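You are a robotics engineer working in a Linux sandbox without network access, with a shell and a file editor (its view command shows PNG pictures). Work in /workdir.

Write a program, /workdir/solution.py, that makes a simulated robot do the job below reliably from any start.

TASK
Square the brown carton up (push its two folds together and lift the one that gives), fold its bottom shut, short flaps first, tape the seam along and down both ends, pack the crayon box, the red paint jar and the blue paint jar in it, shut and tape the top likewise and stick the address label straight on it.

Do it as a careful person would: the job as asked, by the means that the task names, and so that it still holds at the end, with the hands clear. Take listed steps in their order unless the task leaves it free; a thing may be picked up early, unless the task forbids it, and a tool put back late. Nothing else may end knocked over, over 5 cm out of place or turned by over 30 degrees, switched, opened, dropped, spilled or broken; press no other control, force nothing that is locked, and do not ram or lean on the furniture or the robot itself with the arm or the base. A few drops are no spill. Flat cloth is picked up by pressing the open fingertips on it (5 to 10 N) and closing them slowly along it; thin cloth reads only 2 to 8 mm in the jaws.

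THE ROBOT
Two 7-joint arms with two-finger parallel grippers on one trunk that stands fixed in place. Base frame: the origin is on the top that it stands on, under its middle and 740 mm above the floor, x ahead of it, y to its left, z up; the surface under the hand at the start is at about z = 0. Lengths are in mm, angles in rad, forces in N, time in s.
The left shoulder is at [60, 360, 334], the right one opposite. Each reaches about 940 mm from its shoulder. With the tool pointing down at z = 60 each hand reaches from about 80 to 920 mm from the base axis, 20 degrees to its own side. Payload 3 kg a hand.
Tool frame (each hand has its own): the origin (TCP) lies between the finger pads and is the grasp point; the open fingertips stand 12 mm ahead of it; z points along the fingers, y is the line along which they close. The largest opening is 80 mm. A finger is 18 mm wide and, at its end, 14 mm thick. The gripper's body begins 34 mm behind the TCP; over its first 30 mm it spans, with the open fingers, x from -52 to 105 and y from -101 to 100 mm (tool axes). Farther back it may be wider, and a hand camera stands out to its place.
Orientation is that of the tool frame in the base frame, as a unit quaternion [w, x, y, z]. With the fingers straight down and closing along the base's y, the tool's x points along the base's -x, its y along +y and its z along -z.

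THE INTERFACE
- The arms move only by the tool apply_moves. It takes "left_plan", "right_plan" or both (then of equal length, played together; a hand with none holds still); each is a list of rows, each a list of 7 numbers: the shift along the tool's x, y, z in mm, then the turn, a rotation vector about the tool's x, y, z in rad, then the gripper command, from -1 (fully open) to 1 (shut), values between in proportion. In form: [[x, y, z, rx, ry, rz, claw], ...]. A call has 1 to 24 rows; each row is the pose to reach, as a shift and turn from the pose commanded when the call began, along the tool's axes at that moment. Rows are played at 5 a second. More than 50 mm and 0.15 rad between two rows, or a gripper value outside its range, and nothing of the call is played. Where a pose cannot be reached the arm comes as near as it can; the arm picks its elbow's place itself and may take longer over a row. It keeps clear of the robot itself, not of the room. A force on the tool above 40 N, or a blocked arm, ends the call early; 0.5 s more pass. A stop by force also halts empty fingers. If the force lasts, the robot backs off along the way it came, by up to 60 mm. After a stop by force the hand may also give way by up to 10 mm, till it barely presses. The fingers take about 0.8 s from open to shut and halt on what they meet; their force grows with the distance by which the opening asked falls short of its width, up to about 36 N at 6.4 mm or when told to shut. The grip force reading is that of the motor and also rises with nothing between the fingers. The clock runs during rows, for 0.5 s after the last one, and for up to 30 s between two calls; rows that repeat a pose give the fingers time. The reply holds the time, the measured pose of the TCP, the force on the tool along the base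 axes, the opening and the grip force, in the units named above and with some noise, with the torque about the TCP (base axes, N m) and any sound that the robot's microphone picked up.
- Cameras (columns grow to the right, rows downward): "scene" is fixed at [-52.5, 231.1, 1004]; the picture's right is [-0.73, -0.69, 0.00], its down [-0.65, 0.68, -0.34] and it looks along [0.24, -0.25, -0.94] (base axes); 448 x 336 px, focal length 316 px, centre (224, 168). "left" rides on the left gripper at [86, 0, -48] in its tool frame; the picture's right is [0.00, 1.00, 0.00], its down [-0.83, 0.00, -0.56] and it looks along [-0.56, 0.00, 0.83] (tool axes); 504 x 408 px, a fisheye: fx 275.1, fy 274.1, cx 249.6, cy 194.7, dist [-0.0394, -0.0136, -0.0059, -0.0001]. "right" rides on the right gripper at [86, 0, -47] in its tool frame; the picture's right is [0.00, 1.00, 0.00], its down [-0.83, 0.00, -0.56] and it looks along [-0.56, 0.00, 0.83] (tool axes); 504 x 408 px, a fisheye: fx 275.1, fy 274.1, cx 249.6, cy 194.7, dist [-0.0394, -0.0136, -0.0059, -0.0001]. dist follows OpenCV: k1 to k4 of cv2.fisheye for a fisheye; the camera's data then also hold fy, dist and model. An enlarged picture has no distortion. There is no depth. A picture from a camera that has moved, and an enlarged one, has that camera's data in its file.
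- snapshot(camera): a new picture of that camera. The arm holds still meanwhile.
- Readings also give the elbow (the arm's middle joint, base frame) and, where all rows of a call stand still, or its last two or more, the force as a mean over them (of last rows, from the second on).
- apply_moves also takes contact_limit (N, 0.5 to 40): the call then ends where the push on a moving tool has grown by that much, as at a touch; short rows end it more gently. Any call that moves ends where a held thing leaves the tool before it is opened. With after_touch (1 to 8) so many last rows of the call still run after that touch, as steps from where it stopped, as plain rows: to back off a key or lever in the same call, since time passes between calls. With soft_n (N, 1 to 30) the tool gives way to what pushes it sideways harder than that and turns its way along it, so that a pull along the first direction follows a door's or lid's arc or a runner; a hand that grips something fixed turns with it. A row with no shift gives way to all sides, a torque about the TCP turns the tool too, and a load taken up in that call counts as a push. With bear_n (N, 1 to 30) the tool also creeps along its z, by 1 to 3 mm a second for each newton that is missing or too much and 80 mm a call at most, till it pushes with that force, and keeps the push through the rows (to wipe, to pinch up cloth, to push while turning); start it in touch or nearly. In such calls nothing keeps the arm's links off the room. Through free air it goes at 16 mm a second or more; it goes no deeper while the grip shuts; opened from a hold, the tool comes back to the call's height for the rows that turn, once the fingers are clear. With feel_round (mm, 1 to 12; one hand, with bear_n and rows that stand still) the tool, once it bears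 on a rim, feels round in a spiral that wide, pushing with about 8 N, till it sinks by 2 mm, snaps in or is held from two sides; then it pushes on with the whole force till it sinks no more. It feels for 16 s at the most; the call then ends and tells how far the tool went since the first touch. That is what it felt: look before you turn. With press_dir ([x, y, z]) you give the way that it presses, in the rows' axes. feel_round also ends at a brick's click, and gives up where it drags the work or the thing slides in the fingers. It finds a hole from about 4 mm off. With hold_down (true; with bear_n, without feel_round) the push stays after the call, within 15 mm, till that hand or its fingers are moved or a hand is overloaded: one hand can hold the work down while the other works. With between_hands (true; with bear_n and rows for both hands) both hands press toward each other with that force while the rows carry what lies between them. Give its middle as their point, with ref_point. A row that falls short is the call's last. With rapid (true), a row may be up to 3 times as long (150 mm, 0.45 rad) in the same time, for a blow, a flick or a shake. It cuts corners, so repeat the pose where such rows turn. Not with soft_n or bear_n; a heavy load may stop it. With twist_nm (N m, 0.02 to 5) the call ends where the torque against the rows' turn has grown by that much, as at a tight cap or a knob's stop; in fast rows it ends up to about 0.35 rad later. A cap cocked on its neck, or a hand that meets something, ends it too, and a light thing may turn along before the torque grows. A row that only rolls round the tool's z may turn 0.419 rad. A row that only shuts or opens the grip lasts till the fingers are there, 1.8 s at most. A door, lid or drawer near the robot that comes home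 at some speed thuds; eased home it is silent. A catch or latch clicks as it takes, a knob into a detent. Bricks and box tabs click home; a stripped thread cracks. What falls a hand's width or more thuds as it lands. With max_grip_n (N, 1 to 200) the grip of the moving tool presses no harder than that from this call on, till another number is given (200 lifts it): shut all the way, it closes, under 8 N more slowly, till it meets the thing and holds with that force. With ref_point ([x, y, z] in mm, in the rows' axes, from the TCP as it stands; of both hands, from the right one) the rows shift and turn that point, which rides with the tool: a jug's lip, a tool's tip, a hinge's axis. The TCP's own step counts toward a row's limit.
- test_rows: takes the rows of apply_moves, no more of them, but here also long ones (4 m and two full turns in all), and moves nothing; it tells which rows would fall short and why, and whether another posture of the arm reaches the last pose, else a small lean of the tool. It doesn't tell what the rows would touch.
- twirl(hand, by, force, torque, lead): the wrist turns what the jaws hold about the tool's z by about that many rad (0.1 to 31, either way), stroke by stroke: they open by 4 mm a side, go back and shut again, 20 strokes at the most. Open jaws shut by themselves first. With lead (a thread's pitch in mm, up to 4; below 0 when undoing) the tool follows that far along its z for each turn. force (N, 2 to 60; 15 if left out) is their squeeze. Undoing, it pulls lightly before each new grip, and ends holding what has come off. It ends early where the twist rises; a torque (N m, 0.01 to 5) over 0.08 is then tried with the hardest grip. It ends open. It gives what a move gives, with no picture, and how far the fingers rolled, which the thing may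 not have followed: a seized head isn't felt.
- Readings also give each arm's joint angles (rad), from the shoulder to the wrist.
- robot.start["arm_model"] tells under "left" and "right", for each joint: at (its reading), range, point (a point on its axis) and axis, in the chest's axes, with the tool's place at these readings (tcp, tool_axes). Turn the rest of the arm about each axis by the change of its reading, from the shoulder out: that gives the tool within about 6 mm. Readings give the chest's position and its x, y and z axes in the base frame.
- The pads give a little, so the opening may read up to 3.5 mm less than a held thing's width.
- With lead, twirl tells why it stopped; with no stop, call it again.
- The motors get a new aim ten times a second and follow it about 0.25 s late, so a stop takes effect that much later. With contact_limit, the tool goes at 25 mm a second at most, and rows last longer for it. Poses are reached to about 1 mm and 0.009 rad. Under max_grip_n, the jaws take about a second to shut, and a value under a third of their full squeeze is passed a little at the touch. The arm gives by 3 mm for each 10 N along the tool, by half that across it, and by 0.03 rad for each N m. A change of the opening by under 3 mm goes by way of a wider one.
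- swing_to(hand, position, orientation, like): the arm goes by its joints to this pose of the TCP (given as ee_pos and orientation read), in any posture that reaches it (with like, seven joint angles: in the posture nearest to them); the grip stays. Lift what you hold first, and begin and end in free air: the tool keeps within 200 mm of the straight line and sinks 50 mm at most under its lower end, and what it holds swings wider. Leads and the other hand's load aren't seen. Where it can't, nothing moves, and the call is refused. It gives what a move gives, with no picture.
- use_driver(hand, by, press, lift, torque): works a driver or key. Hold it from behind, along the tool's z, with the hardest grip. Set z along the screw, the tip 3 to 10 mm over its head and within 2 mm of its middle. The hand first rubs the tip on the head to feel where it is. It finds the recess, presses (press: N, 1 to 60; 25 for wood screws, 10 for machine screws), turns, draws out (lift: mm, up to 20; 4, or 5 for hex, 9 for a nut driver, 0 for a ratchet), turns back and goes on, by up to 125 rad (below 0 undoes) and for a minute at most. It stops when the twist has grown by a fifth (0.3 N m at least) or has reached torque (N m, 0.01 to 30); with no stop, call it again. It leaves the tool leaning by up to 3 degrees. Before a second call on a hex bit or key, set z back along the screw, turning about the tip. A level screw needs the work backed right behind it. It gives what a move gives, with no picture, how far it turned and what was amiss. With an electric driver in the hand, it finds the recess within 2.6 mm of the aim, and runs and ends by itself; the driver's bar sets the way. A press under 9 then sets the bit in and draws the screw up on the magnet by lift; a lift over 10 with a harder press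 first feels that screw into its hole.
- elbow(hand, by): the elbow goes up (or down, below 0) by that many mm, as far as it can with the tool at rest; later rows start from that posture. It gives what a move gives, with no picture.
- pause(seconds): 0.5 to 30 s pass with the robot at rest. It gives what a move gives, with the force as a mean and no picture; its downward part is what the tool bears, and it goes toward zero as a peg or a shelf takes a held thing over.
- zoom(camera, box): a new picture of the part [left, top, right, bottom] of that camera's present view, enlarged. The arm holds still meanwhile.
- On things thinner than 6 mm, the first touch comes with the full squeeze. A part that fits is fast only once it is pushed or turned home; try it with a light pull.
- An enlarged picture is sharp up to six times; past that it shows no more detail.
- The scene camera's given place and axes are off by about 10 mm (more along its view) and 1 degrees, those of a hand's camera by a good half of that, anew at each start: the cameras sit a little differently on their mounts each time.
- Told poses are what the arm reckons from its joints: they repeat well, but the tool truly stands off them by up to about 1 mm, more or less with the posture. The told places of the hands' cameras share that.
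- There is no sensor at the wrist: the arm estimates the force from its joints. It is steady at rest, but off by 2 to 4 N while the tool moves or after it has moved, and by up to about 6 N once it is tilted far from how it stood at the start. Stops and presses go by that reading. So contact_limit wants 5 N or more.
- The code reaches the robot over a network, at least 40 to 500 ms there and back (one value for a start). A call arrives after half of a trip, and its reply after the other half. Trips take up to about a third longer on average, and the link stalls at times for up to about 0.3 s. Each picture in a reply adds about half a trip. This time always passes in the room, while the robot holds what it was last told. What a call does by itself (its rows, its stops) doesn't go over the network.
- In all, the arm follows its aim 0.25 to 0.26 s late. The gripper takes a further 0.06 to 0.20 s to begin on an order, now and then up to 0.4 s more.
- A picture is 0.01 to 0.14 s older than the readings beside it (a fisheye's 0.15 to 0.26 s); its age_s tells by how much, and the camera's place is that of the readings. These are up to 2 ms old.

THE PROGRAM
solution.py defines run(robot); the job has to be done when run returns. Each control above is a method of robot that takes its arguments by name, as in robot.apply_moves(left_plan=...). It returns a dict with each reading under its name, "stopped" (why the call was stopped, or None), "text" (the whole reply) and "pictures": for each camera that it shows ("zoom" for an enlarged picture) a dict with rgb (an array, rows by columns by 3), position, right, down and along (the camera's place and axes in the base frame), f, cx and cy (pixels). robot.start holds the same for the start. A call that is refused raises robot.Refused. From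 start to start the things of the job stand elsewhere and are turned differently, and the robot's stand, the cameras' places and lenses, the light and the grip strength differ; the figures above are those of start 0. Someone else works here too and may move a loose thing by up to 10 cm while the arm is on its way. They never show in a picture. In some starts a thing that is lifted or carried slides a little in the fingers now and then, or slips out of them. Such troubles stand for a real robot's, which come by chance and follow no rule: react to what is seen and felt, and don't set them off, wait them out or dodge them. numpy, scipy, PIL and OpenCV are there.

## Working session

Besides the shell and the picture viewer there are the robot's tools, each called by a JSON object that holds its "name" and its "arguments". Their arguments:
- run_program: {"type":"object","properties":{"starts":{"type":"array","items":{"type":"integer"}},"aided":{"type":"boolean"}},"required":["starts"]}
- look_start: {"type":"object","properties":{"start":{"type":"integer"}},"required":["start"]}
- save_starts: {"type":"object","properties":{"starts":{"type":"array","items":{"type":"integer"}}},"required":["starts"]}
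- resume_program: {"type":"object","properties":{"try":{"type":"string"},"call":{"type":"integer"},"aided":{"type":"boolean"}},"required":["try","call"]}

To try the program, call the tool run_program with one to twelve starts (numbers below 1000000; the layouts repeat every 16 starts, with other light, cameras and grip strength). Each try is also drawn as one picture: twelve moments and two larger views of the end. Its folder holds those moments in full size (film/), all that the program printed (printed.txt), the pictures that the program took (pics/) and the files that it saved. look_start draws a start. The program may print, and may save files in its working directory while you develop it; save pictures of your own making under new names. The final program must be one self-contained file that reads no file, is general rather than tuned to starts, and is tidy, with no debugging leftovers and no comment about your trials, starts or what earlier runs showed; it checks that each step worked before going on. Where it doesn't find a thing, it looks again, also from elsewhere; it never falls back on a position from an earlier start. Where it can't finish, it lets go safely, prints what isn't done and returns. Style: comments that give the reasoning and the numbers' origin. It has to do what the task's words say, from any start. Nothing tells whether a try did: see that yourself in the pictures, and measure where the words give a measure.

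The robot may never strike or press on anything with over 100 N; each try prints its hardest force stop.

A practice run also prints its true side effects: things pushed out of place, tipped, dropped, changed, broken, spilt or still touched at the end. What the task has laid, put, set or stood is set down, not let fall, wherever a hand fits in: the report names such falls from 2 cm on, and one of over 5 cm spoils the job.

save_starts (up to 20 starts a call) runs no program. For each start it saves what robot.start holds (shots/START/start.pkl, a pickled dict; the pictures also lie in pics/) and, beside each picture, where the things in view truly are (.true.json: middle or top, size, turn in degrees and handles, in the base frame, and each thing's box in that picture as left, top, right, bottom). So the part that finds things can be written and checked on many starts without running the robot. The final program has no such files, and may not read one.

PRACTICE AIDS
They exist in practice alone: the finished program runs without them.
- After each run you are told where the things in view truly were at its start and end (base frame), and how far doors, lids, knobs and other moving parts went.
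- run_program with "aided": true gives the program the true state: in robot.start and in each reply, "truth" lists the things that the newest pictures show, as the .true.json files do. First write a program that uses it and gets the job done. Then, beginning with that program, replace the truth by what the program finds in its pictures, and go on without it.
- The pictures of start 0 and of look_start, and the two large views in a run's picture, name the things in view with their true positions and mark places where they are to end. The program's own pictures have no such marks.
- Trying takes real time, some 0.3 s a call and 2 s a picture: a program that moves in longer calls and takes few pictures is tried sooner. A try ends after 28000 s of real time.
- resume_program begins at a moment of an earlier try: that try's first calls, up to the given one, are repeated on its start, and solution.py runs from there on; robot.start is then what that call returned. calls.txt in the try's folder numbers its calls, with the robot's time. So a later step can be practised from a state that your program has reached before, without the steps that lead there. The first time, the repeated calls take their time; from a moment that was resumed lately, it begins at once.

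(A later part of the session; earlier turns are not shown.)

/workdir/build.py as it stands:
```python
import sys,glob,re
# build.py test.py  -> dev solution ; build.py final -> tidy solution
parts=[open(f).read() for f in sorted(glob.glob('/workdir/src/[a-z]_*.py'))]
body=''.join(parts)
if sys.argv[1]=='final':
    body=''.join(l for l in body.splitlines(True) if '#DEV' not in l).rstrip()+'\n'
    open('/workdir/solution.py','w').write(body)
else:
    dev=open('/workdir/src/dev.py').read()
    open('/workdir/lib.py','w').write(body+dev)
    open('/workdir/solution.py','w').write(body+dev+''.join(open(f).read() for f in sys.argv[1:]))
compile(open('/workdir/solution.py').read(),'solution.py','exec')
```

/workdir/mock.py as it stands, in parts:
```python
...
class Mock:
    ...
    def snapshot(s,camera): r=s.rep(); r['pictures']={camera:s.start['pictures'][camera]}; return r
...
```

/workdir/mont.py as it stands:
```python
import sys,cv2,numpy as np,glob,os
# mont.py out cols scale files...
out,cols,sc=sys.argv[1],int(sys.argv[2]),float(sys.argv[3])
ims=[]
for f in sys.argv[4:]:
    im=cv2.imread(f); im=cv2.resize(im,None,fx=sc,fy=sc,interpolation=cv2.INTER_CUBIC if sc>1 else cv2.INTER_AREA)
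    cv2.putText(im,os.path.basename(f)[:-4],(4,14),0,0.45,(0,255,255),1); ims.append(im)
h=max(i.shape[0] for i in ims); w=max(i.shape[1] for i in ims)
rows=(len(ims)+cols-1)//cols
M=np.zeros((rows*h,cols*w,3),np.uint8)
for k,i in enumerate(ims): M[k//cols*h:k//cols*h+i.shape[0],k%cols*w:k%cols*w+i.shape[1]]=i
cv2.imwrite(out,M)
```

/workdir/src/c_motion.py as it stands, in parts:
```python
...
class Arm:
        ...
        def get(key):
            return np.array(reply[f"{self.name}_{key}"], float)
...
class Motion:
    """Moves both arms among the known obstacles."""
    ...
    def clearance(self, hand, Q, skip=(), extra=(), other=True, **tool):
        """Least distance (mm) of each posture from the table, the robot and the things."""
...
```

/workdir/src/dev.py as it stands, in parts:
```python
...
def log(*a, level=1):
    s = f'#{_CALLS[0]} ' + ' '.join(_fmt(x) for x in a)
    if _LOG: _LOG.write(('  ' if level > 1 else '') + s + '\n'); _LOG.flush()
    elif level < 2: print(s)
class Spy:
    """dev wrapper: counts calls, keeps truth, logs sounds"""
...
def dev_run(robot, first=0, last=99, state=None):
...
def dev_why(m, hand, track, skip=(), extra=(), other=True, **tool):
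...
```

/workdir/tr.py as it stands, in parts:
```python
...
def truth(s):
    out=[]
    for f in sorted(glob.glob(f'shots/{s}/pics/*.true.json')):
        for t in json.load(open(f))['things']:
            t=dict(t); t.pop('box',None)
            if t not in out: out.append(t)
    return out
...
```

{"name": "run_program", "arguments": {"starts": [200,201,202,203,204,205,206,207,208,209]}}

```text
start 200: the program ran to its end; ended at 1132 s after 510 calls; force stops 0; side effects: none; picture: runs/067_start200/film.png
truly, at the start (base frame, mm): crayon box middle [263.0, 108.0, 17.0], turned 88.0 degrees; brown carton inside top [68.0, -165.0, 74.0], turned -90.0 degrees; paint jar middle [173.0, 70.0, 26.0], turned 85.0 degrees; address label middle [22.0, 165.0, 75.0], turned -90.0 degrees; carton leaflet middle [510.0, -165.0, 133.0], turned -90.0 degrees; brown carton back top flap middle [194.0, -305.0, 11.0], turned to 0.0 degrees (shut 90.0, open 0.0); brown carton right top flap middle [191.0, -335.0, 4.0], turned to -0.0 degrees (shut 90.0, open 0.0); brown carton front top flap middle [194.0, -165.0, 2.0], turned to 0.0 degrees (shut 90.0, open 0.0); brown carton left top flap middle [190.0, -135.0, 8.0], turned to 0.0 degrees (shut 90.0, open 0.0); red tape gun middle [170.0, -515.0, 29.0], turned 10.0 degrees
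truly, at the end (base frame, mm): brown carton middle [372.0, -118.0, 50.0], turned -80.0 degrees; brown carton inside top [301.0, -130.0, 8.0], turned -80.0 degrees; address label middle [263.0, -132.0, 100.0], turned -171.0 degrees; purple painting shirt middle [370.0, 541.0, 6.0], its own corners (two of the hem, then the upper outer ends) [[203.0, 310.0, 8.0], [536.0, 310.0, 3.0], [621.0, 655.0, 3.0], [118.0, 655.0, 8.0]], the middle of its top edge [370.0, 744.0, 6.0], 100% lying open; orange painting shirt middle [330.0, 541.0, 2.0], its own corners (two of the hem, then the upper outer ends) [[163.0, 310.0, 2.0], [497.0, 310.0, 2.0], [582.0, 656.0, 2.0], [77.0, 656.0, 3.0]], the middle of its top edge [330.0, 744.0, 2.0], 100% lying open; red tape gun middle [175.0, -535.0, 29.0], turned 10.0 degrees; brown carton right top flap middle [312.0, -195.0, 92.0], turned to 93.1 degrees (shut 90.0, open 0.0); brown carton right wall middle [318.0, -230.0, 50.0], turned to 89.9 degrees (shut 90.0, open 0.0)
truly, parts that move: brown carton back top flap turns from 90 (shut) to 0 (open) degrees: 0 at the start, -101.8 to 90.6 on the way, 90.4 at the end; brown carton right top flap turns from 90 (shut) to 0 (open) degrees: -0 at the start, -144.8 to 153.3 on the way, 93.1 at the end; brown carton front top flap turns from 90 (shut) to 0 (open) degrees: 0 at the start, -100.5 to 90.6 on the way, 90.5 at the end; brown carton left top flap turns from 90 (shut) to 0 (open) degrees: 0 at the start, -147.3 to 156.9 on the way, 95.1 at the end; brown carton back wall turns from 90 (shut) to 0 (open) degrees: 178 at the start, 45 to 178 on the way, 90.2 at the end; brown carton left wall turns from 90 (shut) to 0 (open) degrees: 2 at the start, 2 to 135 on the way, 89.9 at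 the end; brown carton back bottom flap turns from 90 (shut) to 0 (open) degrees: 0 at the start, 0 to 90.3 on the way, 89.9 at the end; brown carton front bottom flap turns from 90 (shut) to 0 (open) degrees: 0 at the start, 0 to 90.3 on the way, 90 at the end
The carton is packed, taped and labelled.

start 201: the program ran to its end; ended at 1073 s after 514 calls; force stops 0; side effects: none; picture: runs/067_start201/film.png
truly, at the start (base frame, mm): crayon box middle [299.0, 187.0, 17.0], turned 170.0 degrees; brown carton inside top [31.0, -180.0, 74.0], turned -87.0 degrees; paint jar middle [324.0, 92.0, 26.0], turned 167.0 degrees; paint jar middle [236.0, 112.0, 26.0], turned 167.0 degrees; address label middle [22.0, 148.0, 75.0], turned -81.0 degrees; carton leaflet middle [512.0, -187.0, 133.0], turned -96.0 degrees
truly, at the end (base frame, mm): brown carton middle [381.0, -118.0, 50.0], turned -80.0 degrees; brown carton inside top [311.0, -131.0, 8.0], turned -80.0 degrees; address label middle [274.0, -136.0, 100.0], turned -169.0 degrees; purple painting shirt middle [370.0, 541.0, 6.0], its own corners (two of the hem, then the upper outer ends) [[203.0, 310.0, 8.0], [536.0, 310.0, 3.0], [621.0, 655.0, 3.0], [118.0, 655.0, 8.0]], the middle of its top edge [370.0, 744.0, 6.0], 100% lying open; orange painting shirt middle [330.0, 541.0, 2.0], its own corners (two of the hem, then the upper outer ends) [[163.0, 310.0, 2.0], [497.0, 310.0, 2.0], [582.0, 656.0, 2.0], [77.0, 656.0, 3.0]], the middle of its top edge [330.0, 744.0, 2.0], 100% lying open; red tape gun middle [176.0, -530.0, 29.0], turned 15.0 degrees; brown carton right top flap middle [323.0, -196.0, 92.0], turned to 93.9 degrees (shut 90.0, open 0.0); brown carton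 right wall middle [328.0, -231.0, 50.0], turned to 90.5 degrees (shut 90.0, open 0.0); carton leaflet middle [510.0, -189.0, 133.0], turned -96.0 degrees
truly, parts that move: brown carton back top flap turns from 90 (shut) to 0 (open) degrees: 0 at the start, -100.9 to 90.7 on the way, 90.4 at the end; brown carton front top flap turns from 90 (shut) to 0 (open) degrees: 0 at the start, -100.4 to 90.6 on the way, 90.5 at the end; brown carton left top flap turns from 90 (shut) to 0 (open) degrees: 0 at the start, -147.9 to 156.4 on the way, 94.9 at the end; brown carton back wall turns from 90 (shut) to 0 (open) degrees: 178 at the start, 45 to 178 on the way, 89.5 at the end; brown carton left wall turns from 90 (shut) to 0 (open) degrees: 2 at the start, 2 to 135 on the way, 90.5 at the end; brown carton back bottom flap turns from 90 (shut) to 0 (open) degrees: 0 at the start, 0 to 90.4 on the way, 89.9 at the end; brown carton right top flap turns from 90 (shut) to 0 (open) degrees: -0 at the start, -144.5 to 154.8 on the way, 93.9 at the end; brown carton left bottom flap turns from 90 (shut) to 0 (open) degrees: 0 at the start, 0 to 149.9 on the way, 89.7 at the end
The carton is packed, taped and labelled.

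start 202: the program ran to its end; ended at 1029 s after 511 calls; force stops 0; side effects: none; picture: runs/067_start202/film.png
truly, at the start (base frame, mm): crayon box middle [214.0, 38.0, 17.0], turned -86.0 degrees; brown carton inside top [50.0, -184.0, 74.0], turned -86.0 degrees; paint jar middle [300.0, 84.0, 26.0], turned -89.0 degrees; paint jar middle [301.0, -6.0, 26.0], turned -89.0 degrees; address label middle [7.0, 149.0, 75.0], turned -105.0 degrees; carton leaflet middle [514.0, -176.0, 133.0], turned -97.0 degrees; goods board middle [256.0, 38.0, 3.0], turned -89.0 degrees; red tape gun middle [172.0, -545.0, 29.0], turned 16.0 degrees
truly, at the end (base frame, mm): brown carton middle [359.0, -177.0, 50.0], turned -80.0 degrees; brown carton inside top [289.0, -190.0, 8.0], turned -80.0 degrees; address label middle [252.0, -195.0, 100.0], turned -168.0 degrees; brown carton right top flap middle [301.0, -256.0, 92.0], turned to 94.1 degrees (shut 90.0, open 0.0); purple painting shirt middle [370.0, 541.0, 6.0], its own corners (two of the hem, then the upper outer ends) [[203.0, 310.0, 8.0], [536.0, 310.0, 3.0], [621.0, 655.0, 3.0], [118.0, 655.0, 8.0]], the middle of its top edge [370.0, 744.0, 6.0], 100% lying open; orange painting shirt middle [330.0, 541.0, 2.0], its own corners (two of the hem, then the upper outer ends) [[163.0, 310.0, 2.0], [497.0, 310.0, 2.0], [582.0, 656.0, 2.0], [77.0, 656.0, 3.0]], the middle of its top edge [330.0, 744.0, 2.0], 100% lying open; brown carton right wall middle [307.0, -291.0, 50.0], turned to 89.9 degrees (shut 90.0, open 0.0); red tape gun middle [175.0, -543.0, 29.0], turned 15.0 degrees; brown carton front top flap middle [324.0, -184.0, 98.0], turned to 90.6 degrees (shut 90.0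, open 0.0); brown carton back top flap middle [253.0, -197.0, 98.0], turned to 90.5 degrees (shut 90.0, open 0.0)
truly, parts that move: brown carton back top flap turns from 90 (shut) to 0 (open) degrees: 0 at the start, -101.1 to 90.7 on the way, 90.5 at the end; brown carton right top flap turns from 90 (shut) to 0 (open) degrees: -0 at the start, -145.9 to 155.1 on the way, 94.1 at the end; brown carton right wall turns from 90 (shut) to 0 (open) degrees: 2 at the start, 2 to 90.5 on the way, 89.9 at the end; brown carton front top flap turns from 90 (shut) to 0 (open) degrees: 0 at the start, -100.6 to 90.7 on the way, 90.6 at the end; brown carton left top flap turns from 90 (shut) to 0 (open) degrees: 0 at the start, -147.9 to 156.7 on the way, 95.1 at the end; brown carton back wall turns from 90 (shut) to 0 (open) degrees: 178 at the start, 45 to 178 on the way, 90.1 at the end; brown carton left wall turns from 90 (shut) to 0 (open) degrees: 2 at the start, 2 to 135 on the way, 89.9 at the end; brown carton back bottom flap turns from 90 (shut) to 0 (open) degrees: 0 at the start, 0 to 90.4 on the way, 89.9 at the end
The carton is packed, taped and labelled.

start 203: the program ran to its end; ended at 1092 s after 516 calls; force stops 0; side effects: none; picture: runs/067_start203/film.png
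truly, at the start (base frame, mm): crayon box middle [376.0, 143.0, 17.0], turned 12.0 degrees; brown carton inside top [119.0, -104.0, 74.0], turned -89.0 degrees; paint jar middle [318.0, 222.0, 26.0], turned 9.0 degrees; paint jar middle [407.0, 236.0, 26.0], turned 9.0 degrees; address label middle [-2.0, 175.0, 75.0], turned -91.0 degrees; carton leaflet middle [506.0, -164.0, 133.0], turned -82.0 degrees; goods board middle [369.0, 184.0, 3.0], turned 9.0 degrees; purple painting shirt middle [370.0, 541.0, 6.0], its own corners (two of the hem, then the upper outer ends) [[203.0, 310.0, 8.0], [536.0, 310.0, 3.0], [621.0, 655.0, 3.0], [118.0, 655.0, 8.0]], the middle of its top edge [370.0, 744.0, 6.0], 100% lying open; orange painting shirt middle [330.0, 541.0, 2.0], its own corners (two of the hem, then the upper outer ends) [[163.0, 310.0, 2.0], [497.0, 310.0, 2.0], [582.0, 656.0, 2.0], [77.0, 656.0, 3.0]], the middle of its top edge [330.0, 744.0, 2.0], 100% lying open
truly, at the end (base frame, mm): brown carton middle [358.0, -119.0, 50.0], turned -79.0 degrees; brown carton inside top [287.0, -132.0, 8.0], turned -79.0 degrees; address label middle [252.0, -132.0, 100.0], turned -169.0 degrees; purple painting shirt middle [370.0, 541.0, 6.0], its own corners (two of the hem, then the upper outer ends) [[203.0, 310.0, 8.0], [536.0, 310.0, 3.0], [621.0, 655.0, 3.0], [118.0, 655.0, 8.0]], the middle of its top edge [370.0, 744.0, 6.0], 100% lying open; orange painting shirt middle [330.0, 541.0, 2.0], its own corners (two of the hem, then the upper outer ends) [[163.0, 310.0, 2.0], [497.0, 310.0, 2.0], [582.0, 656.0, 2.0], [77.0, 656.0, 3.0]], the middle of its top edge [330.0, 744.0, 2.0], 100% lying open; brown carton right top flap middle [300.0, -196.0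, 92.0], turned to 94.0 degrees (shut 90.0, open 0.0); red tape gun middle [168.0, -554.0, 29.0], turned -2.0 degrees; brown carton right wall middle [306.0, -231.0, 50.0], turned to 91.1 degrees (shut 90.0, open 0.0)
truly, parts that move: brown carton back top flap turns from 90 (shut) to 0 (open) degrees: 0 at the start, -99.9 to 90.6 on the way, 90.4 at the end; brown carton front top flap turns from 90 (shut) to 0 (open) degrees: 0 at the start, -100.5 to 90.6 on the way, 90.5 at the end; brown carton left top flap turns from 90 (shut) to 0 (open) degrees: 0 at the start, -146.4 to 156.5 on the way, 94.9 at the end; brown carton back wall turns from 90 (shut) to 0 (open) degrees: 178 at the start, 45 to 178 on the way, 88.9 at the end; brown carton left wall turns from 90 (shut) to 0 (open) degrees: 2 at the start, 2 to 135 on the way, 91.1 at the end; brown carton back bottom flap turns from 90 (shut) to 0 (open) degrees: 0 at the start, 0 to 90.3 on the way, 89.9 at the end; brown carton left bottom flap turns from 90 (shut) to 0 (open) degrees: 0 at the start, 0 to 150.2 on the way, 89.7 at the end; brown carton front bottom flap turns from 90 (shut) to 0 (open) degrees: 0 at the start, 0 to 90.3 on the way, 90 at the end
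The carton is packed, taped and labelled.

start 204: the program ran to its end; ended at 1173 s after 511 calls; force stops 0; side effects: none; picture: runs/067_start204/film.png
truly, at the start (base frame, mm): crayon box middle [311.0, -17.0, 17.0], turned 4.0 degrees; paint jar middle [264.0, 69.0, 26.0], turned 1.0 degrees; paint jar middle [354.0, 71.0, 26.0], turned 1.0 degrees; address label middle [22.0, 165.0, 75.0], turned -90.0 degrees; carton leaflet middle [510.0, -165.0, 133.0], turned -90.0 degrees; red tape gun middle [170.0, -515.0, 29.0], turned 10.0 degrees; goods board middle [310.0, 25.0, 3.0], turned 1.0 degrees; brown carton right top flap middle [191.0, -335.0, 4.0], turned to -0.0 degrees (shut 90.0, open 0.0); brown carton back top flap middle [194.0, -305.0, 11.0], turned to 0.0 degrees (shut 90.0, open 0.0)
truly, at the end (base frame, mm): brown carton middle [380.0, -177.0, 50.0], turned -79.0 degrees; brown carton inside top [310.0, -191.0, 8.0], turned -79.0 degrees; address label middle [277.0, -193.0, 100.0], turned -169.0 degrees; brown carton right top flap middle [322.0, -255.0, 92.0], turned to 94.1 degrees (shut 90.0, open 0.0); purple painting shirt middle [370.0, 541.0, 6.0], its own corners (two of the hem, then the upper outer ends) [[203.0, 310.0, 8.0], [536.0, 310.0, 3.0], [621.0, 655.0, 3.0], [118.0, 655.0, 8.0]], the middle of its top edge [370.0, 744.0, 6.0], 100% lying open; brown carton right wall middle [329.0, -290.0, 50.0], turned to 90.4 degrees (shut 90.0, open 0.0); orange painting shirt middle [330.0, 541.0, 2.0], its own corners (two of the hem, then the upper outer ends) [[163.0, 310.0, 2.0], [497.0, 310.0, 2.0], [582.0, 656.0, 2.0], [77.0, 656.0, 3.0]], the middle of its top edge [330.0, 744.0, 2.0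], 100% lying open; brown carton front top flap middle [345.0, -184.0, 98.0], turned to 90.6 degrees (shut 90.0, open 0.0); red tape gun middle [175.0, -538.0, 29.0], turned 10.0 degrees; brown carton back top flap middle [274.0, -196.0, 98.0], turned to 90.4 degrees (shut 90.0, open 0.0)
truly, parts that move: brown carton right top flap turns from 90 (shut) to 0 (open) degrees: -0 at the start, -144.1 to 155.1 on the way, 94.1 at the end; brown carton back top flap turns from 90 (shut) to 0 (open) degrees: 0 at the start, -100.4 to 90.7 on the way, 90.4 at the end; brown carton front top flap turns from 90 (shut) to 0 (open) degrees: 0 at the start, -101.6 to 90.7 on the way, 90.6 at the end; brown carton back wall turns from 90 (shut) to 0 (open) degrees: 178 at the start, 45 to 178 on the way, 89.6 at the end; brown carton left top flap turns from 90 (shut) to 0 (open) degrees: 0 at the start, -147.5 to 157.4 on the way, 95.4 at the end; brown carton left wall turns from 90 (shut) to 0 (open) degrees: 2 at the start, 2 to 135 on the way, 90.4 at the end; brown carton back bottom flap turns from 90 (shut) to 0 (open) degrees: 0 at the start, 0 to 90.4 on the way, 89.9 at the end; brown carton front bottom flap turns from 90 (shut) to 0 (open) degrees: 0 at the start, 0 to 90.4 on the way, 90 at the end
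The carton is packed, taped and labelled.

start 205: the program ran to its end; ended at 1280 s after 545 calls; force stops 9, the hardest at 62 N; side effects: none; picture: runs/067_start205/film.png
truly, at the start (base frame, mm): crayon box middle [308.0, 177.0, 17.0], turned -179.0 degrees; brown carton inside top [85.0, -130.0, 74.0], turned -95.0 degrees; paint jar middle [350.0, 89.0, 26.0], turned 178.0 degrees; paint jar middle [260.0, 92.0, 26.0], turned 178.0 degrees; address label middle [41.0, 169.0, 75.0], turned -84.0 degrees; carton leaflet middle [499.0, -191.0, 133.0], turned -95.0 degrees; goods board middle [306.0, 135.0, 3.0], turned 178.0 degrees
truly, at the end (base frame, mm): brown carton middle [361.0, -118.0, 50.0], turned -79.0 degrees; brown carton inside top [291.0, -131.0, 8.0], turned -79.0 degrees; address label middle [254.0, -135.0, 100.0], turned -170.0 degrees; purple painting shirt middle [370.0, 541.0, 6.0], its own corners (two of the hem, then the upper outer ends) [[203.0, 310.0, 8.0], [536.0, 310.0, 3.0], [622.0, 655.0, 3.0], [118.0, 655.0, 8.0]], the middle of its top edge [370.0, 744.0, 6.0], 100% lying open; orange painting shirt middle [330.0, 541.0, 2.0], its own corners (two of the hem, then the upper outer ends) [[163.0, 310.0, 2.0], [497.0, 310.0, 2.0], [582.0, 656.0, 2.0], [78.0, 656.0, 3.0]], the middle of its top edge [330.0, 744.0, 2.0], 100% lying open; brown carton right top flap middle [303.0, -195.0, 91.0], turned to 94.8 degrees (shut 90.0, open 0.0); carton leaflet middle [496.0, -190.0, 133.0], turned -94.0 degrees; brown carton right wall middle [309.0, -230.0, 50.0], turned to 90.6 degrees (shut 90.0, open 0.0); red tape gun middle [131.0, -535.0, 29.0], turned 9.0 degrees
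truly, parts that move: brown carton back top flap turns from 90 (shut) to 0 (open) degrees: 0 at the start, -103.1 to 90.7 on the way, 90.4 at the end; brown carton front top flap turns from 90 (shut) to 0 (open) degrees: 0 at the start, -100.9 to 90.7 on the way, 90.6 at the end; brown carton left top flap turns from 90 (shut) to 0 (open) degrees: 0 at the start, -147.5 to 156.8 on the way, 95.1 at the end; brown carton back wall turns from 90 (shut) to 0 (open) degrees: 178 at the start, 45 to 178 on the way, 89.4 at the end; brown carton left wall turns from 90 (shut) to 0 (open) degrees: 2 at the start, 2 to 135 on the way, 90.6 at the end; brown carton back bottom flap turns from 90 (shut) to 0 (open) degrees: 0 at the start, 0 to 90 on the way, 89.9 at the end; brown carton left bottom flap turns from 90 (shut) to 0 (open) degrees: 0 at the start, 0 to 148.5 on the way, 89.7 at the end; brown carton front bottom flap turns from 90 (shut) to 0 (open) degrees: 0 at the start, 0 to 90.3 on the way, 90 at the end
Trying again, as a move was stopped (stopped in row 3 (right hand): the force on the tool passed its limit at 55 N (the readings are from after the stop); the commanded pose is now the measured one).
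Trying again, as the hands found no way to their work.
The carton is packed, taped and labelled.

start 206: the program ran to its end; ended at 1230 s after 523 calls; force stops 0; side effects: none; picture: runs/067_start206/film.png
truly, at the start (base frame, mm): crayon box middle [337.0, 247.0, 17.0], turned -176.0 degrees; brown carton inside top [68.0, -165.0, 74.0], turned -90.0 degrees; paint jar middle [384.0, 161.0, 26.0], turned -179.0 degrees; paint jar middle [294.0, 159.0, 26.0], turned -179.0 degrees; address label middle [22.0, 165.0, 75.0], turned -90.0 degrees; carton leaflet middle [510.0, -165.0, 133.0], turned -90.0 degrees; goods board middle [338.0, 205.0, 3.0], turned -179.0 degrees; purple painting shirt middle [370.0, 541.0, 6.0], its own corners (two of the hem, then the upper outer ends) [[203.0, 310.0, 8.0], [536.0, 310.0, 3.0], [622.0, 655.0, 3.0], [118.0, 655.0, 8.0]], the middle of its top edge [370.0, 744.0, 6.0], 100% lying open; orange painting shirt middle [330.0, 541.0, 2.0], its own corners (two of the hem, then the upper outer ends) [[163.0, 310.0, 2.0], [497.0, 310.0, 2.0], [582.0, 656.0, 2.0], [78.0, 656.0, 3.0]], the middle of its top edge [330.0, 744.0, 2.0], 100% lying open
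truly, at the end (base frame, mm): brown carton middle [372.0, -118.0, 50.0], turned -80.0 degrees; brown carton inside top [301.0, -131.0, 8.0], turned -80.0 degrees; address label middle [264.0, -135.0, 100.0], turned -170.0 degrees; purple painting shirt middle [370.0, 541.0, 6.0], its own corners (two of the hem, then the upper outer ends) [[203.0, 310.0, 8.0], [536.0, 310.0, 3.0], [622.0, 655.0, 3.0], [118.0, 655.0, 8.0]], the middle of its top edge [370.0, 744.0, 6.0], 100% lying open; orange painting shirt middle [330.0, 541.0, 2.0], its own corners (two of the hem, then the upper outer ends) [[163.0, 310.0, 2.0], [497.0, 310.0, 2.0], [582.0, 656.0, 2.0], [78.0, 656.0, 3.0]], the middle of its top edge [330.0, 744.0, 2.0], 100% lying open; red tape gun middle [172.0, -537.0, 29.0], turned 10.0 degrees; brown carton right top flap middle [313.0, -195.0, 92.0], turned to 93.2 degrees (shut 90.0, open 0.0); brown carton right wall middle [319.0, -230.0, 50.0], turned to 90.6 degrees (shut 90.0, open 0.0)
truly, parts that move: brown carton back top flap turns from 90 (shut) to 0 (open) degrees: 0 at the start, -100.7 to 90.7 on the way, 90.4 at the end; brown carton front top flap turns from 90 (shut) to 0 (open) degrees: 0 at the start, -99.5 to 90.6 on the way, 90.5 at the end; brown carton left top flap turns from 90 (shut) to 0 (open) degrees: 0 at the start, -148.5 to 158.1 on the way, 95.9 at the end; brown carton back wall turns from 90 (shut) to 0 (open) degrees: 178 at the start, 45 to 178 on the way, 89.4 at the end; brown carton left wall turns from 90 (shut) to 0 (open) degrees: 2 at the start, 2 to 135 on the way, 90.6 at the end; brown carton back bottom flap turns from 90 (shut) to 0 (open) degrees: 0 at the start, 0 to 90.4 on the way, 89.9 at the end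; brown carton front bottom flap turns from 90 (shut) to 0 (open) degrees: 0 at the start, 0 to 90.4 on the way, 90 at the end; brown carton left bottom flap turns from 90 (shut) to 0 (open) degrees: 0 at the start, 0 to 150.4 on the way, 89.7 at the end
The carton is packed, taped and labelled.

start 207: the program ran to its end; ended at 1054 s after 522 calls; force stops 0; side effects: none; picture: runs/067_start207/film.png
truly, at the start (base frame, mm): crayon box middle [265.0, 70.0, 17.0], turned 95.0 degrees; brown carton inside top [68.0, -165.0, 74.0], turned -90.0 degrees; paint jar middle [180.0, 21.0, 26.0], turned 92.0 degrees; paint jar middle [176.0, 111.0, 26.0], turned 92.0 degrees; address label middle [22.0, 165.0, 75.0], turned -90.0 degrees; carton leaflet middle [510.0, -165.0, 133.0], turned -90.0 degrees; brown carton back top flap middle [194.0, -305.0, 11.0], turned to 0.0 degrees (shut 90.0, open 0.0); red tape gun middle [170.0, -515.0, 29.0], turned 10.0 degrees; brown carton front top flap middle [194.0, -165.0, 2.0], turned to 0.0 degrees (shut 90.0, open 0.0); brown carton left top flap middle [190.0, -135.0, 8.0], turned to 0.0 degrees (shut 90.0, open 0.0); brown carton back wall middle [111.0, -305.0, 11.0], turned to 178.0 degrees (shut 90.0, open 0.0); goods board middle [223.0, 68.0, 3.0], turned 92.0 degrees
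truly, at the end (base frame, mm): brown carton middle [371.0, -148.0, 50.0], turned -80.0 degrees; brown carton inside top [301.0, -161.0, 8.0], turned -80.0 degrees; address label middle [265.0, -166.0, 100.0], turned -169.0 degrees; purple painting shirt middle [370.0, 541.0, 6.0], its own corners (two of the hem, then the upper outer ends) [[203.0, 310.0, 8.0], [536.0, 310.0, 3.0], [621.0, 655.0, 3.0], [118.0, 655.0, 8.0]], the middle of its top edge [370.0, 744.0, 6.0], 100% lying open; orange painting shirt middle [330.0, 541.0, 2.0], its own corners (two of the hem, then the upper outer ends) [[163.0, 310.0, 2.0], [497.0, 310.0, 2.0], [582.0, 656.0, 2.0], [77.0, 656.0, 3.0]], the middle of its top edge [330.0, 744.0, 2.0], 100% lying open; brown carton right top flap middle [313.0, -225.0, 92.0], turned to 93.9 degrees (shut 90.0, open 0.0); brown carton right wall middle [319.0, -260.0, 50.0], turned to 90.6 degrees (shut 90.0, open 0.0); red tape gun middle [174.0, -536.0, 29.0], turned 9.0 degrees; brown carton front top flap middle [336.0, -155.0, 98.0], turned to 90.5 degrees (shut 90.0, open 0.0)
truly, parts that move: brown carton back top flap turns from 90 (shut) to 0 (open) degrees: 0 at the start, -100.4 to 90.7 on the way, 90.4 at the end; brown carton front top flap turns from 90 (shut) to 0 (open) degrees: 0 at the start, -99.8 to 90.6 on the way, 90.5 at the end; brown carton left top flap turns from 90 (shut) to 0 (open) degrees: 0 at the start, -148.1 to 157.2 on the way, 95.3 at the end; brown carton back wall turns from 90 (shut) to 0 (open) degrees: 178 at the start, 45 to 178 on the way, 89.4 at the end; brown carton left wall turns from 90 (shut) to 0 (open) degrees: 2 at the start, 2 to 135 on the way, 90.6 at the end; brown carton back bottom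 flap turns from 90 (shut) to 0 (open) degrees: 0 at the start, 0 to 90.4 on the way, 89.9 at the end; brown carton front bottom flap turns from 90 (shut) to 0 (open) degrees: 0 at the start, 0 to 90.4 on the way, 90 at the end; brown carton left bottom flap turns from 90 (shut) to 0 (open) degrees: 0 at the start, 0 to 149.7 on the way, 89.7 at the end
The carton is packed, taped and labelled.

start 208: the program ran to its end; ended at 1074 s after 524 calls; force stops 0; side effects: none; picture: runs/067_start208/film.png
truly, at the start (base frame, mm): crayon box middle [363.0, 158.0, 17.0], turned -40.0 degrees; brown carton inside top [73.0, -164.0, 74.0], turned -107.0 degrees; paint jar middle [389.0, 252.0, 26.0], turned -43.0 degrees; paint jar middle [455.0, 191.0, 26.0], turned -43.0 degrees; address label middle [39.0, 128.0, 75.0], turned -76.0 degrees; carton leaflet middle [514.0, -173.0, 133.0], turned -93.0 degrees; goods board middle [392.0, 188.0, 3.0], turned -43.0 degrees
truly, at the end (base frame, mm): brown carton middle [381.0, -118.0, 50.0], turned -79.0 degrees; brown carton inside top [310.0, -131.0, 8.0], turned -79.0 degrees; address label middle [272.0, -134.0, 100.0], turned -170.0 degrees; purple painting shirt middle [370.0, 541.0, 6.0], its own corners (two of the hem, then the upper outer ends) [[203.0, 310.0, 8.0], [536.0, 310.0, 3.0], [622.0, 655.0, 3.0], [118.0, 655.0, 8.0]], the middle of its top edge [370.0, 744.0, 6.0], 100% lying open; orange painting shirt middle [330.0, 541.0, 2.0], its own corners (two of the hem, then the upper outer ends) [[163.0, 310.0, 2.0], [497.0, 310.0, 2.0], [582.0, 656.0, 2.0], [78.0, 656.0, 3.0]], the middle of its top edge [330.0, 744.0, 2.0], 100% lying open; brown carton right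 top flap middle [323.0, -195.0, 92.0], turned to 93.8 degrees (shut 90.0, open 0.0); red tape gun middle [168.0, -535.0, 29.0], turned 11.0 degrees; brown carton right wall middle [329.0, -230.0, 50.0], turned to 90.7 degrees (shut 90.0, open 0.0)
truly, parts that move: brown carton left top flap turns from 90 (shut) to 0 (open) degrees: 0 at the start, -146.9 to 155.2 on the way, 94.2 at the end; brown carton front top flap turns from 90 (shut) to 0 (open) degrees: 0 at the start, -100.2 to 90.6 on the way, 90.5 at the end; brown carton back top flap turns from 90 (shut) to 0 (open) degrees: 0 at the start, -100.9 to 90.6 on the way, 90.4 at the end; brown carton left wall turns from 90 (shut) to 0 (open) degrees: 2 at the start, 2 to 135 on the way, 90.7 at the end; brown carton back wall turns from 90 (shut) to 0 (open) degrees: 178 at the start, 45 to 178 on the way, 89.3 at the end; brown carton left bottom flap turns from 90 (shut) to 0 (open) degrees: 0 at the start, 0 to 150.8 on the way, 89.7 at the end; brown carton front bottom flap turns from 90 (shut) to 0 (open) degrees: 0 at the start, 0 to 90.3 on the way, 90 at the end; brown carton back bottom flap turns from 90 (shut) to 0 (open) degrees: 0 at the start, 0 to 90.4 on the way, 89.9 at the end
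The carton is packed, taped and labelled.

start 209: the program ran to its end; ended at 1177 s after 554 calls; force stops 0; side effects: none; picture: runs/067_start209/film.png
truly, at the start (base frame, mm): crayon box middle [285.0, 76.0, 17.0], turned 109.0 degrees; brown carton inside top [39.0, -184.0, 74.0], turned -73.0 degrees; paint jar middle [214.0, 9.0, 26.0], turned 106.0 degrees; paint jar middle [189.0, 95.0, 26.0], turned 106.0 degrees; address label middle [9.0, 148.0, 75.0], turned -77.0 degrees; carton leaflet middle [526.0, -138.0, 133.0], turned -97.0 degrees; brown carton right top flap middle [204.0, -312.0, 4.0], turned to -0.0 degrees (shut 90.0, open 0.0); brown carton back top flap middle [200.0, -282.0, 11.0], turned to 0.0 degrees (shut 90.0, open 0.0); red tape gun middle [165.0, -542.0, 29.0], turned 13.0 degrees
truly, at the end (base frame, mm): brown carton middle [381.0, -147.0, 50.0], turned -80.0 degrees; brown carton inside top [310.0, -160.0, 8.0], turned -80.0 degrees; address label middle [274.0, -164.0, 100.0], turned -170.0 degrees; purple painting shirt middle [370.0, 541.0, 6.0], its own corners (two of the hem, then the upper outer ends) [[203.0, 310.0, 8.0], [536.0, 310.0, 3.0], [622.0, 655.0, 3.0], [118.0, 655.0, 8.0]], the middle of its top edge [370.0, 744.0, 6.0], 100% lying open; brown carton right top flap middle [322.0, -225.0, 92.0], turned to 93.3 degrees (shut 90.0, open 0.0); orange painting shirt middle [330.0, 541.0, 2.0], its own corners (two of the hem, then the upper outer ends) [[163.0, 310.0, 2.0], [497.0, 310.0, 2.0], [582.0, 656.0, 2.0], [78.0, 656.0, 3.0]], the middle of its top edge [330.0, 744.0, 2.0], 100% lying open; brown carton right wall middle [328.0, -260.0, 50.0], turned to 90.2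 degrees (shut 90.0, open 0.0); red tape gun middle [167.0, -540.0, 29.0], turned 12.0 degrees; brown carton front top flap middle [346.0, -153.0, 98.0], turned to 90.5 degrees (shut 90.0, open 0.0)
truly, parts that move: brown carton right top flap turns from 90 (shut) to 0 (open) degrees: -0 at the start, -144.9 to 153.8 on the way, 93.3 at the end; brown carton back top flap turns from 90 (shut) to 0 (open) degrees: 0 at the start, -100.1 to 90.6 on the way, 90.4 at the end; brown carton back wall turns from 90 (shut) to 0 (open) degrees: 178 at the start, 45 to 178 on the way, 89.8 at the end; brown carton front top flap turns from 90 (shut) to 0 (open) degrees: 0 at the start, -101 to 90.6 on the way, 90.5 at the end; brown carton left top flap turns from 90 (shut) to 0 (open) degrees: 0 at the start, -147.2 to 155.7 on the way, 94.1 at the end; brown carton left wall turns from 90 (shut) to 0 (open) degrees: 2 at the start, 2 to 135 on the way, 90.2 at the end; brown carton back bottom flap turns from 90 (shut) to 0 (open) degrees: 0 at the start, 0 to 90.3 on the way, 89.9 at the end; brown carton front bottom flap turns from 90 (shut) to 0 (open) degrees: 0 at the start, 0 to 90.3 on the way, 90 at the end
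The carton is packed, taped and labelled.
```

```bash
cd /workdir; ls runs/067_start205; cat runs/067_start205/printed.txt | cut -c1-200; grep -n -v -E "s (apply_moves|swing_to|snapshot|pause)$" runs/067_start205/calls.txt | cut -c1-200 | head -40
```

```text
calls.txt
film
film.png
pics
printed.txt
solution.py
Trying again, as a move was stopped (stopped in row 3 (right hand): the force on the tool passed its limit at 55 N (the readings are from after the stop); the commanded pose is now the measured one).
Trying again, as the hands found no way to their work.
The carton is packed, taped and labelled.
```

View /workdir/runs/067_start205/film.png

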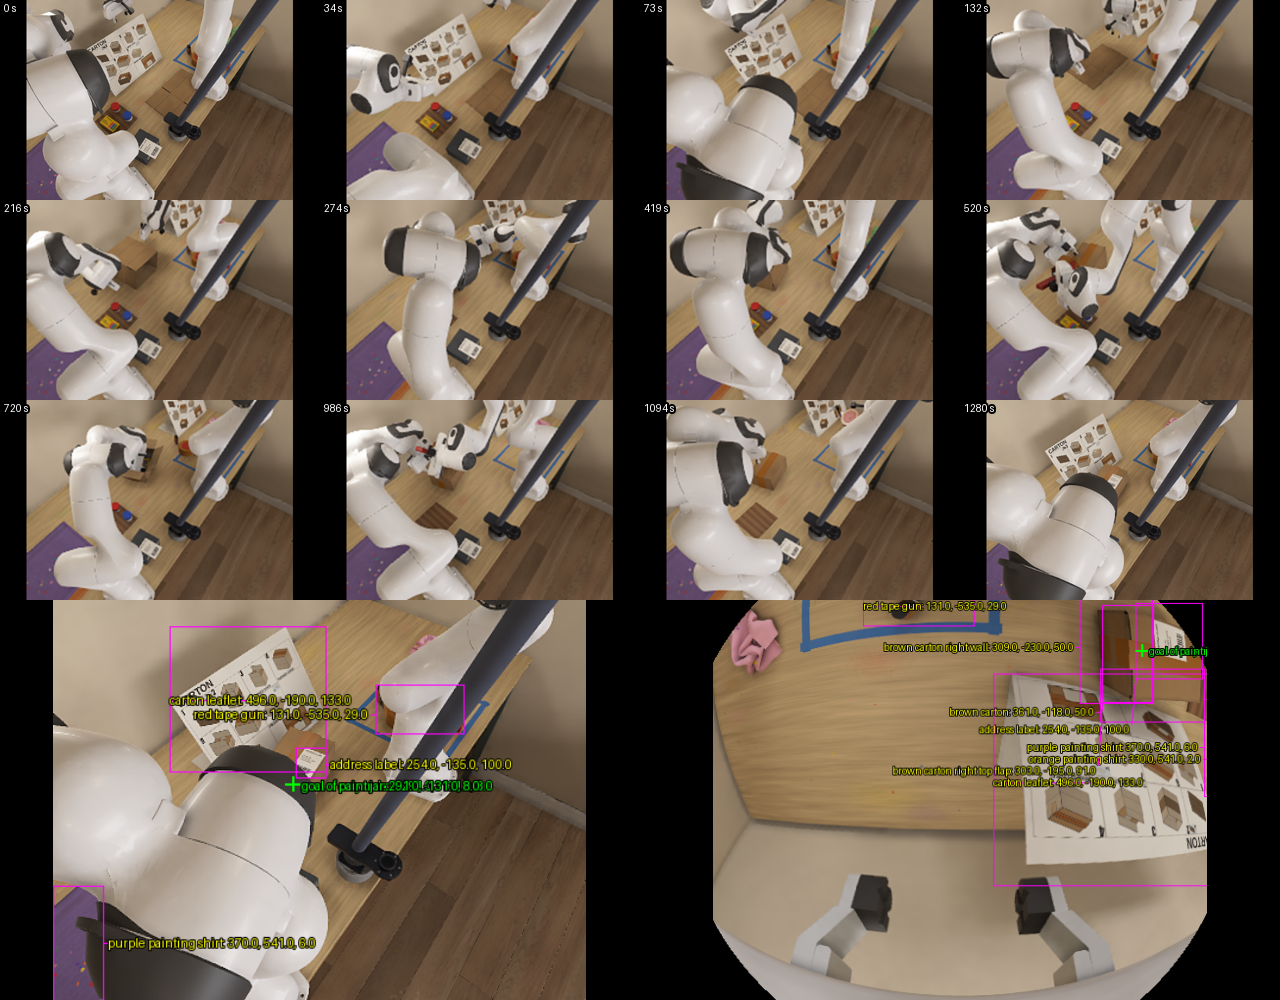

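```bash
cd /workdir && for s in 205 206; do awk '{printf "%s", ($4=="apply_moves"?"a":$4=="swing_to"?"w":$4=="snapshot"?"S":"p"); if (NR%50==0) printf "|%d|", NR}' runs/067_start$s/calls.txt; echo; done; ls runs/067_start205/pics | head -5; ls runs/067_start205/pics | wc -l
```

```text
awwpSwwpSwpSwpSwpSwwwwpSwwpSwpSwwawSaaaaaSwwSaaaaa|50|wSawwwSSaaaaaaaaapaaaaaawwwwwwwwSSaaaaaaawwwwwwwww|100|wwwaawwwwwwSSwwSSaaaaaaawwwwwSSaapaSSaawwSSaapawww|150|awwwSaaaSaawwwwwwwwwSaaaSaSaaSaaaSawaaaaSaaaSaaaaw|200|wwSwwwwwwaaaaSwwpSwwwpSaawwwwwwwwSSaaaaawwwwwSSaaa|250|aaaawwwwwwSSaaaaawwwSSaaawawwSaaaaSaaaaSawwSaaaaSa|300|aaaSawwSaaaaSaaaaSaawwwwwSSaaapaSSaawwwwSSaapaaaww|350|wwwSSaaaaawwwawwwwSaaaSaawwwwwwwwSaaaSaSaaSaaSawaa|400|aaSaaSaaaaawwwSwwwwwaaaaSwwpSwwwwwpSawwwwwSaaaSaww|450|wwwwwaaaaSawwwwwwwwwwSaaaaaawwwwwawwwSaSaaaaaaaaaa|500|aawwwaaaaaSaawwwwwwSSaaaaawwwawwwSaaaaaSwww
awwpSwwpSwpSwpSwpSwwwwpSwwpSwpSwwawSaaaaaaSwwSaaaa|50|awSawwwSSaaaaaaaaapaaaaaawwwwwwwwSSaaaaaaawwwwwSSa|100|apaSSaawwSSaapawwawwwSaaaSaawwwwwwwwwSaaaSaSaaSaaa|150|SawaaaaSaaaSaaaaawwwSwwwwwwaaaaSwwpSwwwwwwwpSaawww|200|wwwwwwSSaaaaawwwwwwSSaaaaaaawwwwwSSaaaaawwwSSaaawa|250|wwSaaaaSaaaaSawwSaaaaSaaaaSawwSaaaaSaaaaSaawwwwwww|300|SSaaapaSSaawwwwSSaapaaawwwwSSaaaaawwawwwwwSaaaSaaw|350|wwwwwwwSaaaSaSaaSaaSawaaaaSaaaSaaaaawwwwSwwwwwwaaa|400|aSwwpSwwwwwpSawwwwwwSaaaSawwwwwwwaaaaSawwwwwwwwSaa|450|aaaawwwwwawwwSaSaaaaaaaaaaaawwwaaaaaSaawwwwwwwSSaa|500|aaawwwwawwwSaaaaaaSwww
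000_left.json
000_left.png
000_right.json
000_right.png
000_scene.json
182
```

```bash
cd /workdir && cat > t/x5.py <<'EOF'
def run(robot):
    m = Motion(Spy(robot))
    for h, a in m.arm.items(): log(h, a.T[:3, 3], a.T[:3, 2], 'q', a.q, 'F', a.force, a.moment, 'w', a.width, m.clearance(h, a.q[None]), dev_why(m, h, a.q[None]))
    log(robot.start['text'][-600:])
    for c in ('scene', 'left', 'right'): m.robot.snapshot(camera=c)
    for k, v in m.robot.truth.items():
        if 'carton' in k: log(k, v['centre'], v.get('yaw'), v.get('tilt'), v.get('now'))
EOF
python3 build.py t/x5.py; python3 mont.py v/m.png 4 0.75 runs/067_start205/pics/08[34]_*.png runs/067_start205/pics/11[23]_*.png; sed -n 82,106p runs/067_start205/calls.txt | awk '{printf "%s:%s ", $1, $2}'
```

```text
82:229.9 83:230.2 84:230.7 85:236.7 86:238.1 87:239.1 88:244.5 89:245.8 90:248.0 91:250.2 92:256.5 93:258.6 94:260.9 95:262.4 96:264.9 97:266.3 98:267.4 99:270.0 100:271.3 101:274.3 102:277.1 103:279.9 104:282.2 105:284.4 106:289.9 [ WARN:0@0.007] global loadsave.cpp:275 findDecoder imread_('runs/067_start205/pics/08[34]_*.png'): can't open/read file: check file path/integrity
Traceback (most recent call last):
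  File "/workdir/mont.py", line 6, in <module>
    im=cv2.imread(f); im=cv2.resize(im,None,fx=sc,fy=sc,interpolation=cv2.INTER_CUBIC if sc>1 else cv2.INTER_AREA)
                         ~~~~~~~~~~^^^^^^^^^^^^^^^^^^^^^^^^^^^^^^^^^^^^^^^^^^^^^^^^^^^^^^^^^^^^^^^^^^^^^^^^^^^^^^^
cv2.error: OpenCV(4.12.0) /io/opencv/modules/imgproc/src/resize.cpp:4208: error: (-215:Assertion failed) !ssize.empty() in function 'resize'
```

{"name": "resume_program", "arguments": {"try": "067_start205", "call": 90, "aided": true}}

```text
start 205: the program crashed; ended at 250 s after 3 calls; force stops 1, the hardest at 55 N; side effects: none; picture: runs/068_start205/film.png
truly, at the start (base frame, mm): crayon box middle [308.0, 177.0, 17.0], turned -179.0 degrees; brown carton inside top [85.0, -130.0, 74.0], turned -95.0 degrees; paint jar middle [350.0, 89.0, 26.0], turned 178.0 degrees; paint jar middle [260.0, 92.0, 26.0], turned 178.0 degrees; address label middle [41.0, 169.0, 75.0], turned -84.0 degrees; carton leaflet middle [499.0, -191.0, 133.0], turned -95.0 degrees; goods board middle [306.0, 135.0, 3.0], turned 178.0 degrees
truly, at the end (base frame, mm): brown carton middle [457.0, -153.0, 2.0], turned -90.0 degrees; paint jar middle [260.0, 92.0, 26.0], turned 178.0 degrees; address label middle [41.0, 169.0, 75.0], turned -84.0 degrees; brown carton left wall middle [457.0, -56.0, 74.0], turned to 86.1 degrees (shut 90.0, open 0.0); brown carton left bottom flap middle [377.0, -55.0, 74.0], turned to 0.0 degrees (shut 90.0, open 0.0); brown carton left top flap middle [537.0, -56.0, 74.0], turned to 0.3 degrees (shut 90.0, open 0.0); brown carton back wall middle [457.0, -162.0, 145.0], turned to 93.9 degrees (shut 90.0, open 0.0); brown carton back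 bottom flap middle [373.0, -162.0, 145.0], turned to 0.0 degrees (shut 90.0, open 0.0); brown carton back top flap middle [538.0, -162.0, 132.0], turned to 22.0 degrees (shut 90.0, open 0.0); brown carton right top flap middle [536.0, -260.0, 73.0], turned to -1.0 degrees (shut 90.0, open 0.0); brown carton right wall middle [456.0, -259.0, 73.0], turned to 86.1 degrees (shut 90.0, open 0.0); brown carton front bottom flap middle [373.0, -152.0, 2.0], turned to 0.1 degrees (shut 90.0, open 0.0); brown carton right bottom flap middle [376.0, -259.0, 73.0], turned to -0.0 degrees (shut 90.0, open 0.0); goods board middle [306.0, 135.0, 3.0], turned 178.0 degrees; label feeder middle [79.0, 173.0, 38.0], turned -84.0 degrees
truly, parts that move: brown carton back top flap turns from 90 (shut) to 0 (open) degrees: 0 at the start, 0 to 41.2 on the way, 22 at the end; brown carton front top flap turns from 90 (shut) to 0 (open) degrees: 0 at the start, 0 to 1.7 on the way, 0.8 at the end; brown carton left top flap turns from 90 (shut) to 0 (open) degrees: 0 at the start, 0 to 0.4 on the way, 0.3 at the end; brown carton back wall turns from 90 (shut) to 0 (open) degrees: 178 at the start, 45 to 178 on the way, 93.9 at the end; brown carton left wall turns from 90 (shut) to 0 (open) degrees: 2 at the start, 2 to 135 on the way, 86.1 at the end; brown carton back bottom flap turns from 90 (shut) to 0 (open) degrees: 0 at the start, 0 to 0 on the way, 0 at the end; brown carton left bottom flap turns from 90 (shut) to 0 (open) degrees: 0 at the start, 0 to 0 on the way, 0 at the end; brown carton front bottom flap turns from 90 (shut) to 0 (open) degrees: 0.1 at the start, 0.1 to 0.1 on the way, 0.1 at the end
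Traceback (most recent call last):
  File "solution.py", line 2332, in run
    if 'carton' in k: log(k, v['centre'], v.get('yaw'), v.get('tilt'), v.get('now'))
                             ~^^^^^^^^^^
KeyError: 'centre'
```

```bash
cd /workdir && cut -c1-250 runs/068_start205/log.txt; ls runs/068_start205/pics; ls runs/067_start205/pics/*.png | sed -n 18,32p | xargs -n1 basename | tr '\n' ' '
```

```text
#0 left [442.3 -31.5 143.0] [-0.35 -0.81 -0.47] q [1.22 0.50 -0.72 2.22 1.60 1.35 -1.48] F [-1.60 -1.80 -2.00] [-0.28 0.07 0.25] w 60.0 [78.2] table@(0, 38)/1
#0 right [524.5 -248.0 254.4] [-0.57 0.54 -0.61] q [-1.19 0.91 1.39 2.00 -0.10 1.46 -1.25] F [-4.20 1.60 -1.20] [0.06 -0.10 -0.03] w 60.0 [21.6] room0@(0, 16)/1
#0 s: [1.215, 0.501, -0.719, 2.224, 1.599, 1.349, -1.475]
left_elbow: [183.0, 186.1, 581.1]
right_ee_pos: [524.5, -248.0, 254.4]
right_orientation: [-0.004, 0.657, -0.611, -0.441]
right_ft_force: [-4.2, 1.6, -1.2]
right_moment: [0.06, -0.1, -0.03]
right_grip_width: 60.0
right_finger_force: 0.0
right_joint angles: [-1.187, 0.911, 1.389, 2.002, -0.101, 1.463, -1.25]
right_elbow: [232.0, -568.9, 516.0]
right joints allow a turn about the tool's z of: [3.84, -2.793]
chest position: [-0.0, -0.0, 334.2]
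chest axes: [[1.0, 0.0, 0.0], [0.0, 1.0, 0.0], [0.0, 0.0, 1.0]]
stops so far: 1, the hardest at 55 N
  #1 TEXT taken
  #2 TEXT taken
  #3 TEXT taken
116_scene.json
116_scene.png
117_left.json
117_left.png
118_right.json
118_right.png
106_left.png 107_right.png 139_left.png 140_right.png 144_left.png 145_right.png 159_left.png 160_right.png 166_left.png 167_right.png 173_left.png 174_right.png 187_right.png 192_right.png 205_left.png 
```

```bash
cd /workdir && cat > t/x6.py <<'EOF'
def run(robot): dev_run(robot, 0, 3)
EOF
python3 build.py t/x6.py; python3 mont.py v/m.png 3 0.8 runs/067_start205/pics/{106_left,107_right,139_left}.png runs/068_start205/pics/11{7,8}*.png runs/067_start205/pics/140_right.png
```

```text
(no output)
```

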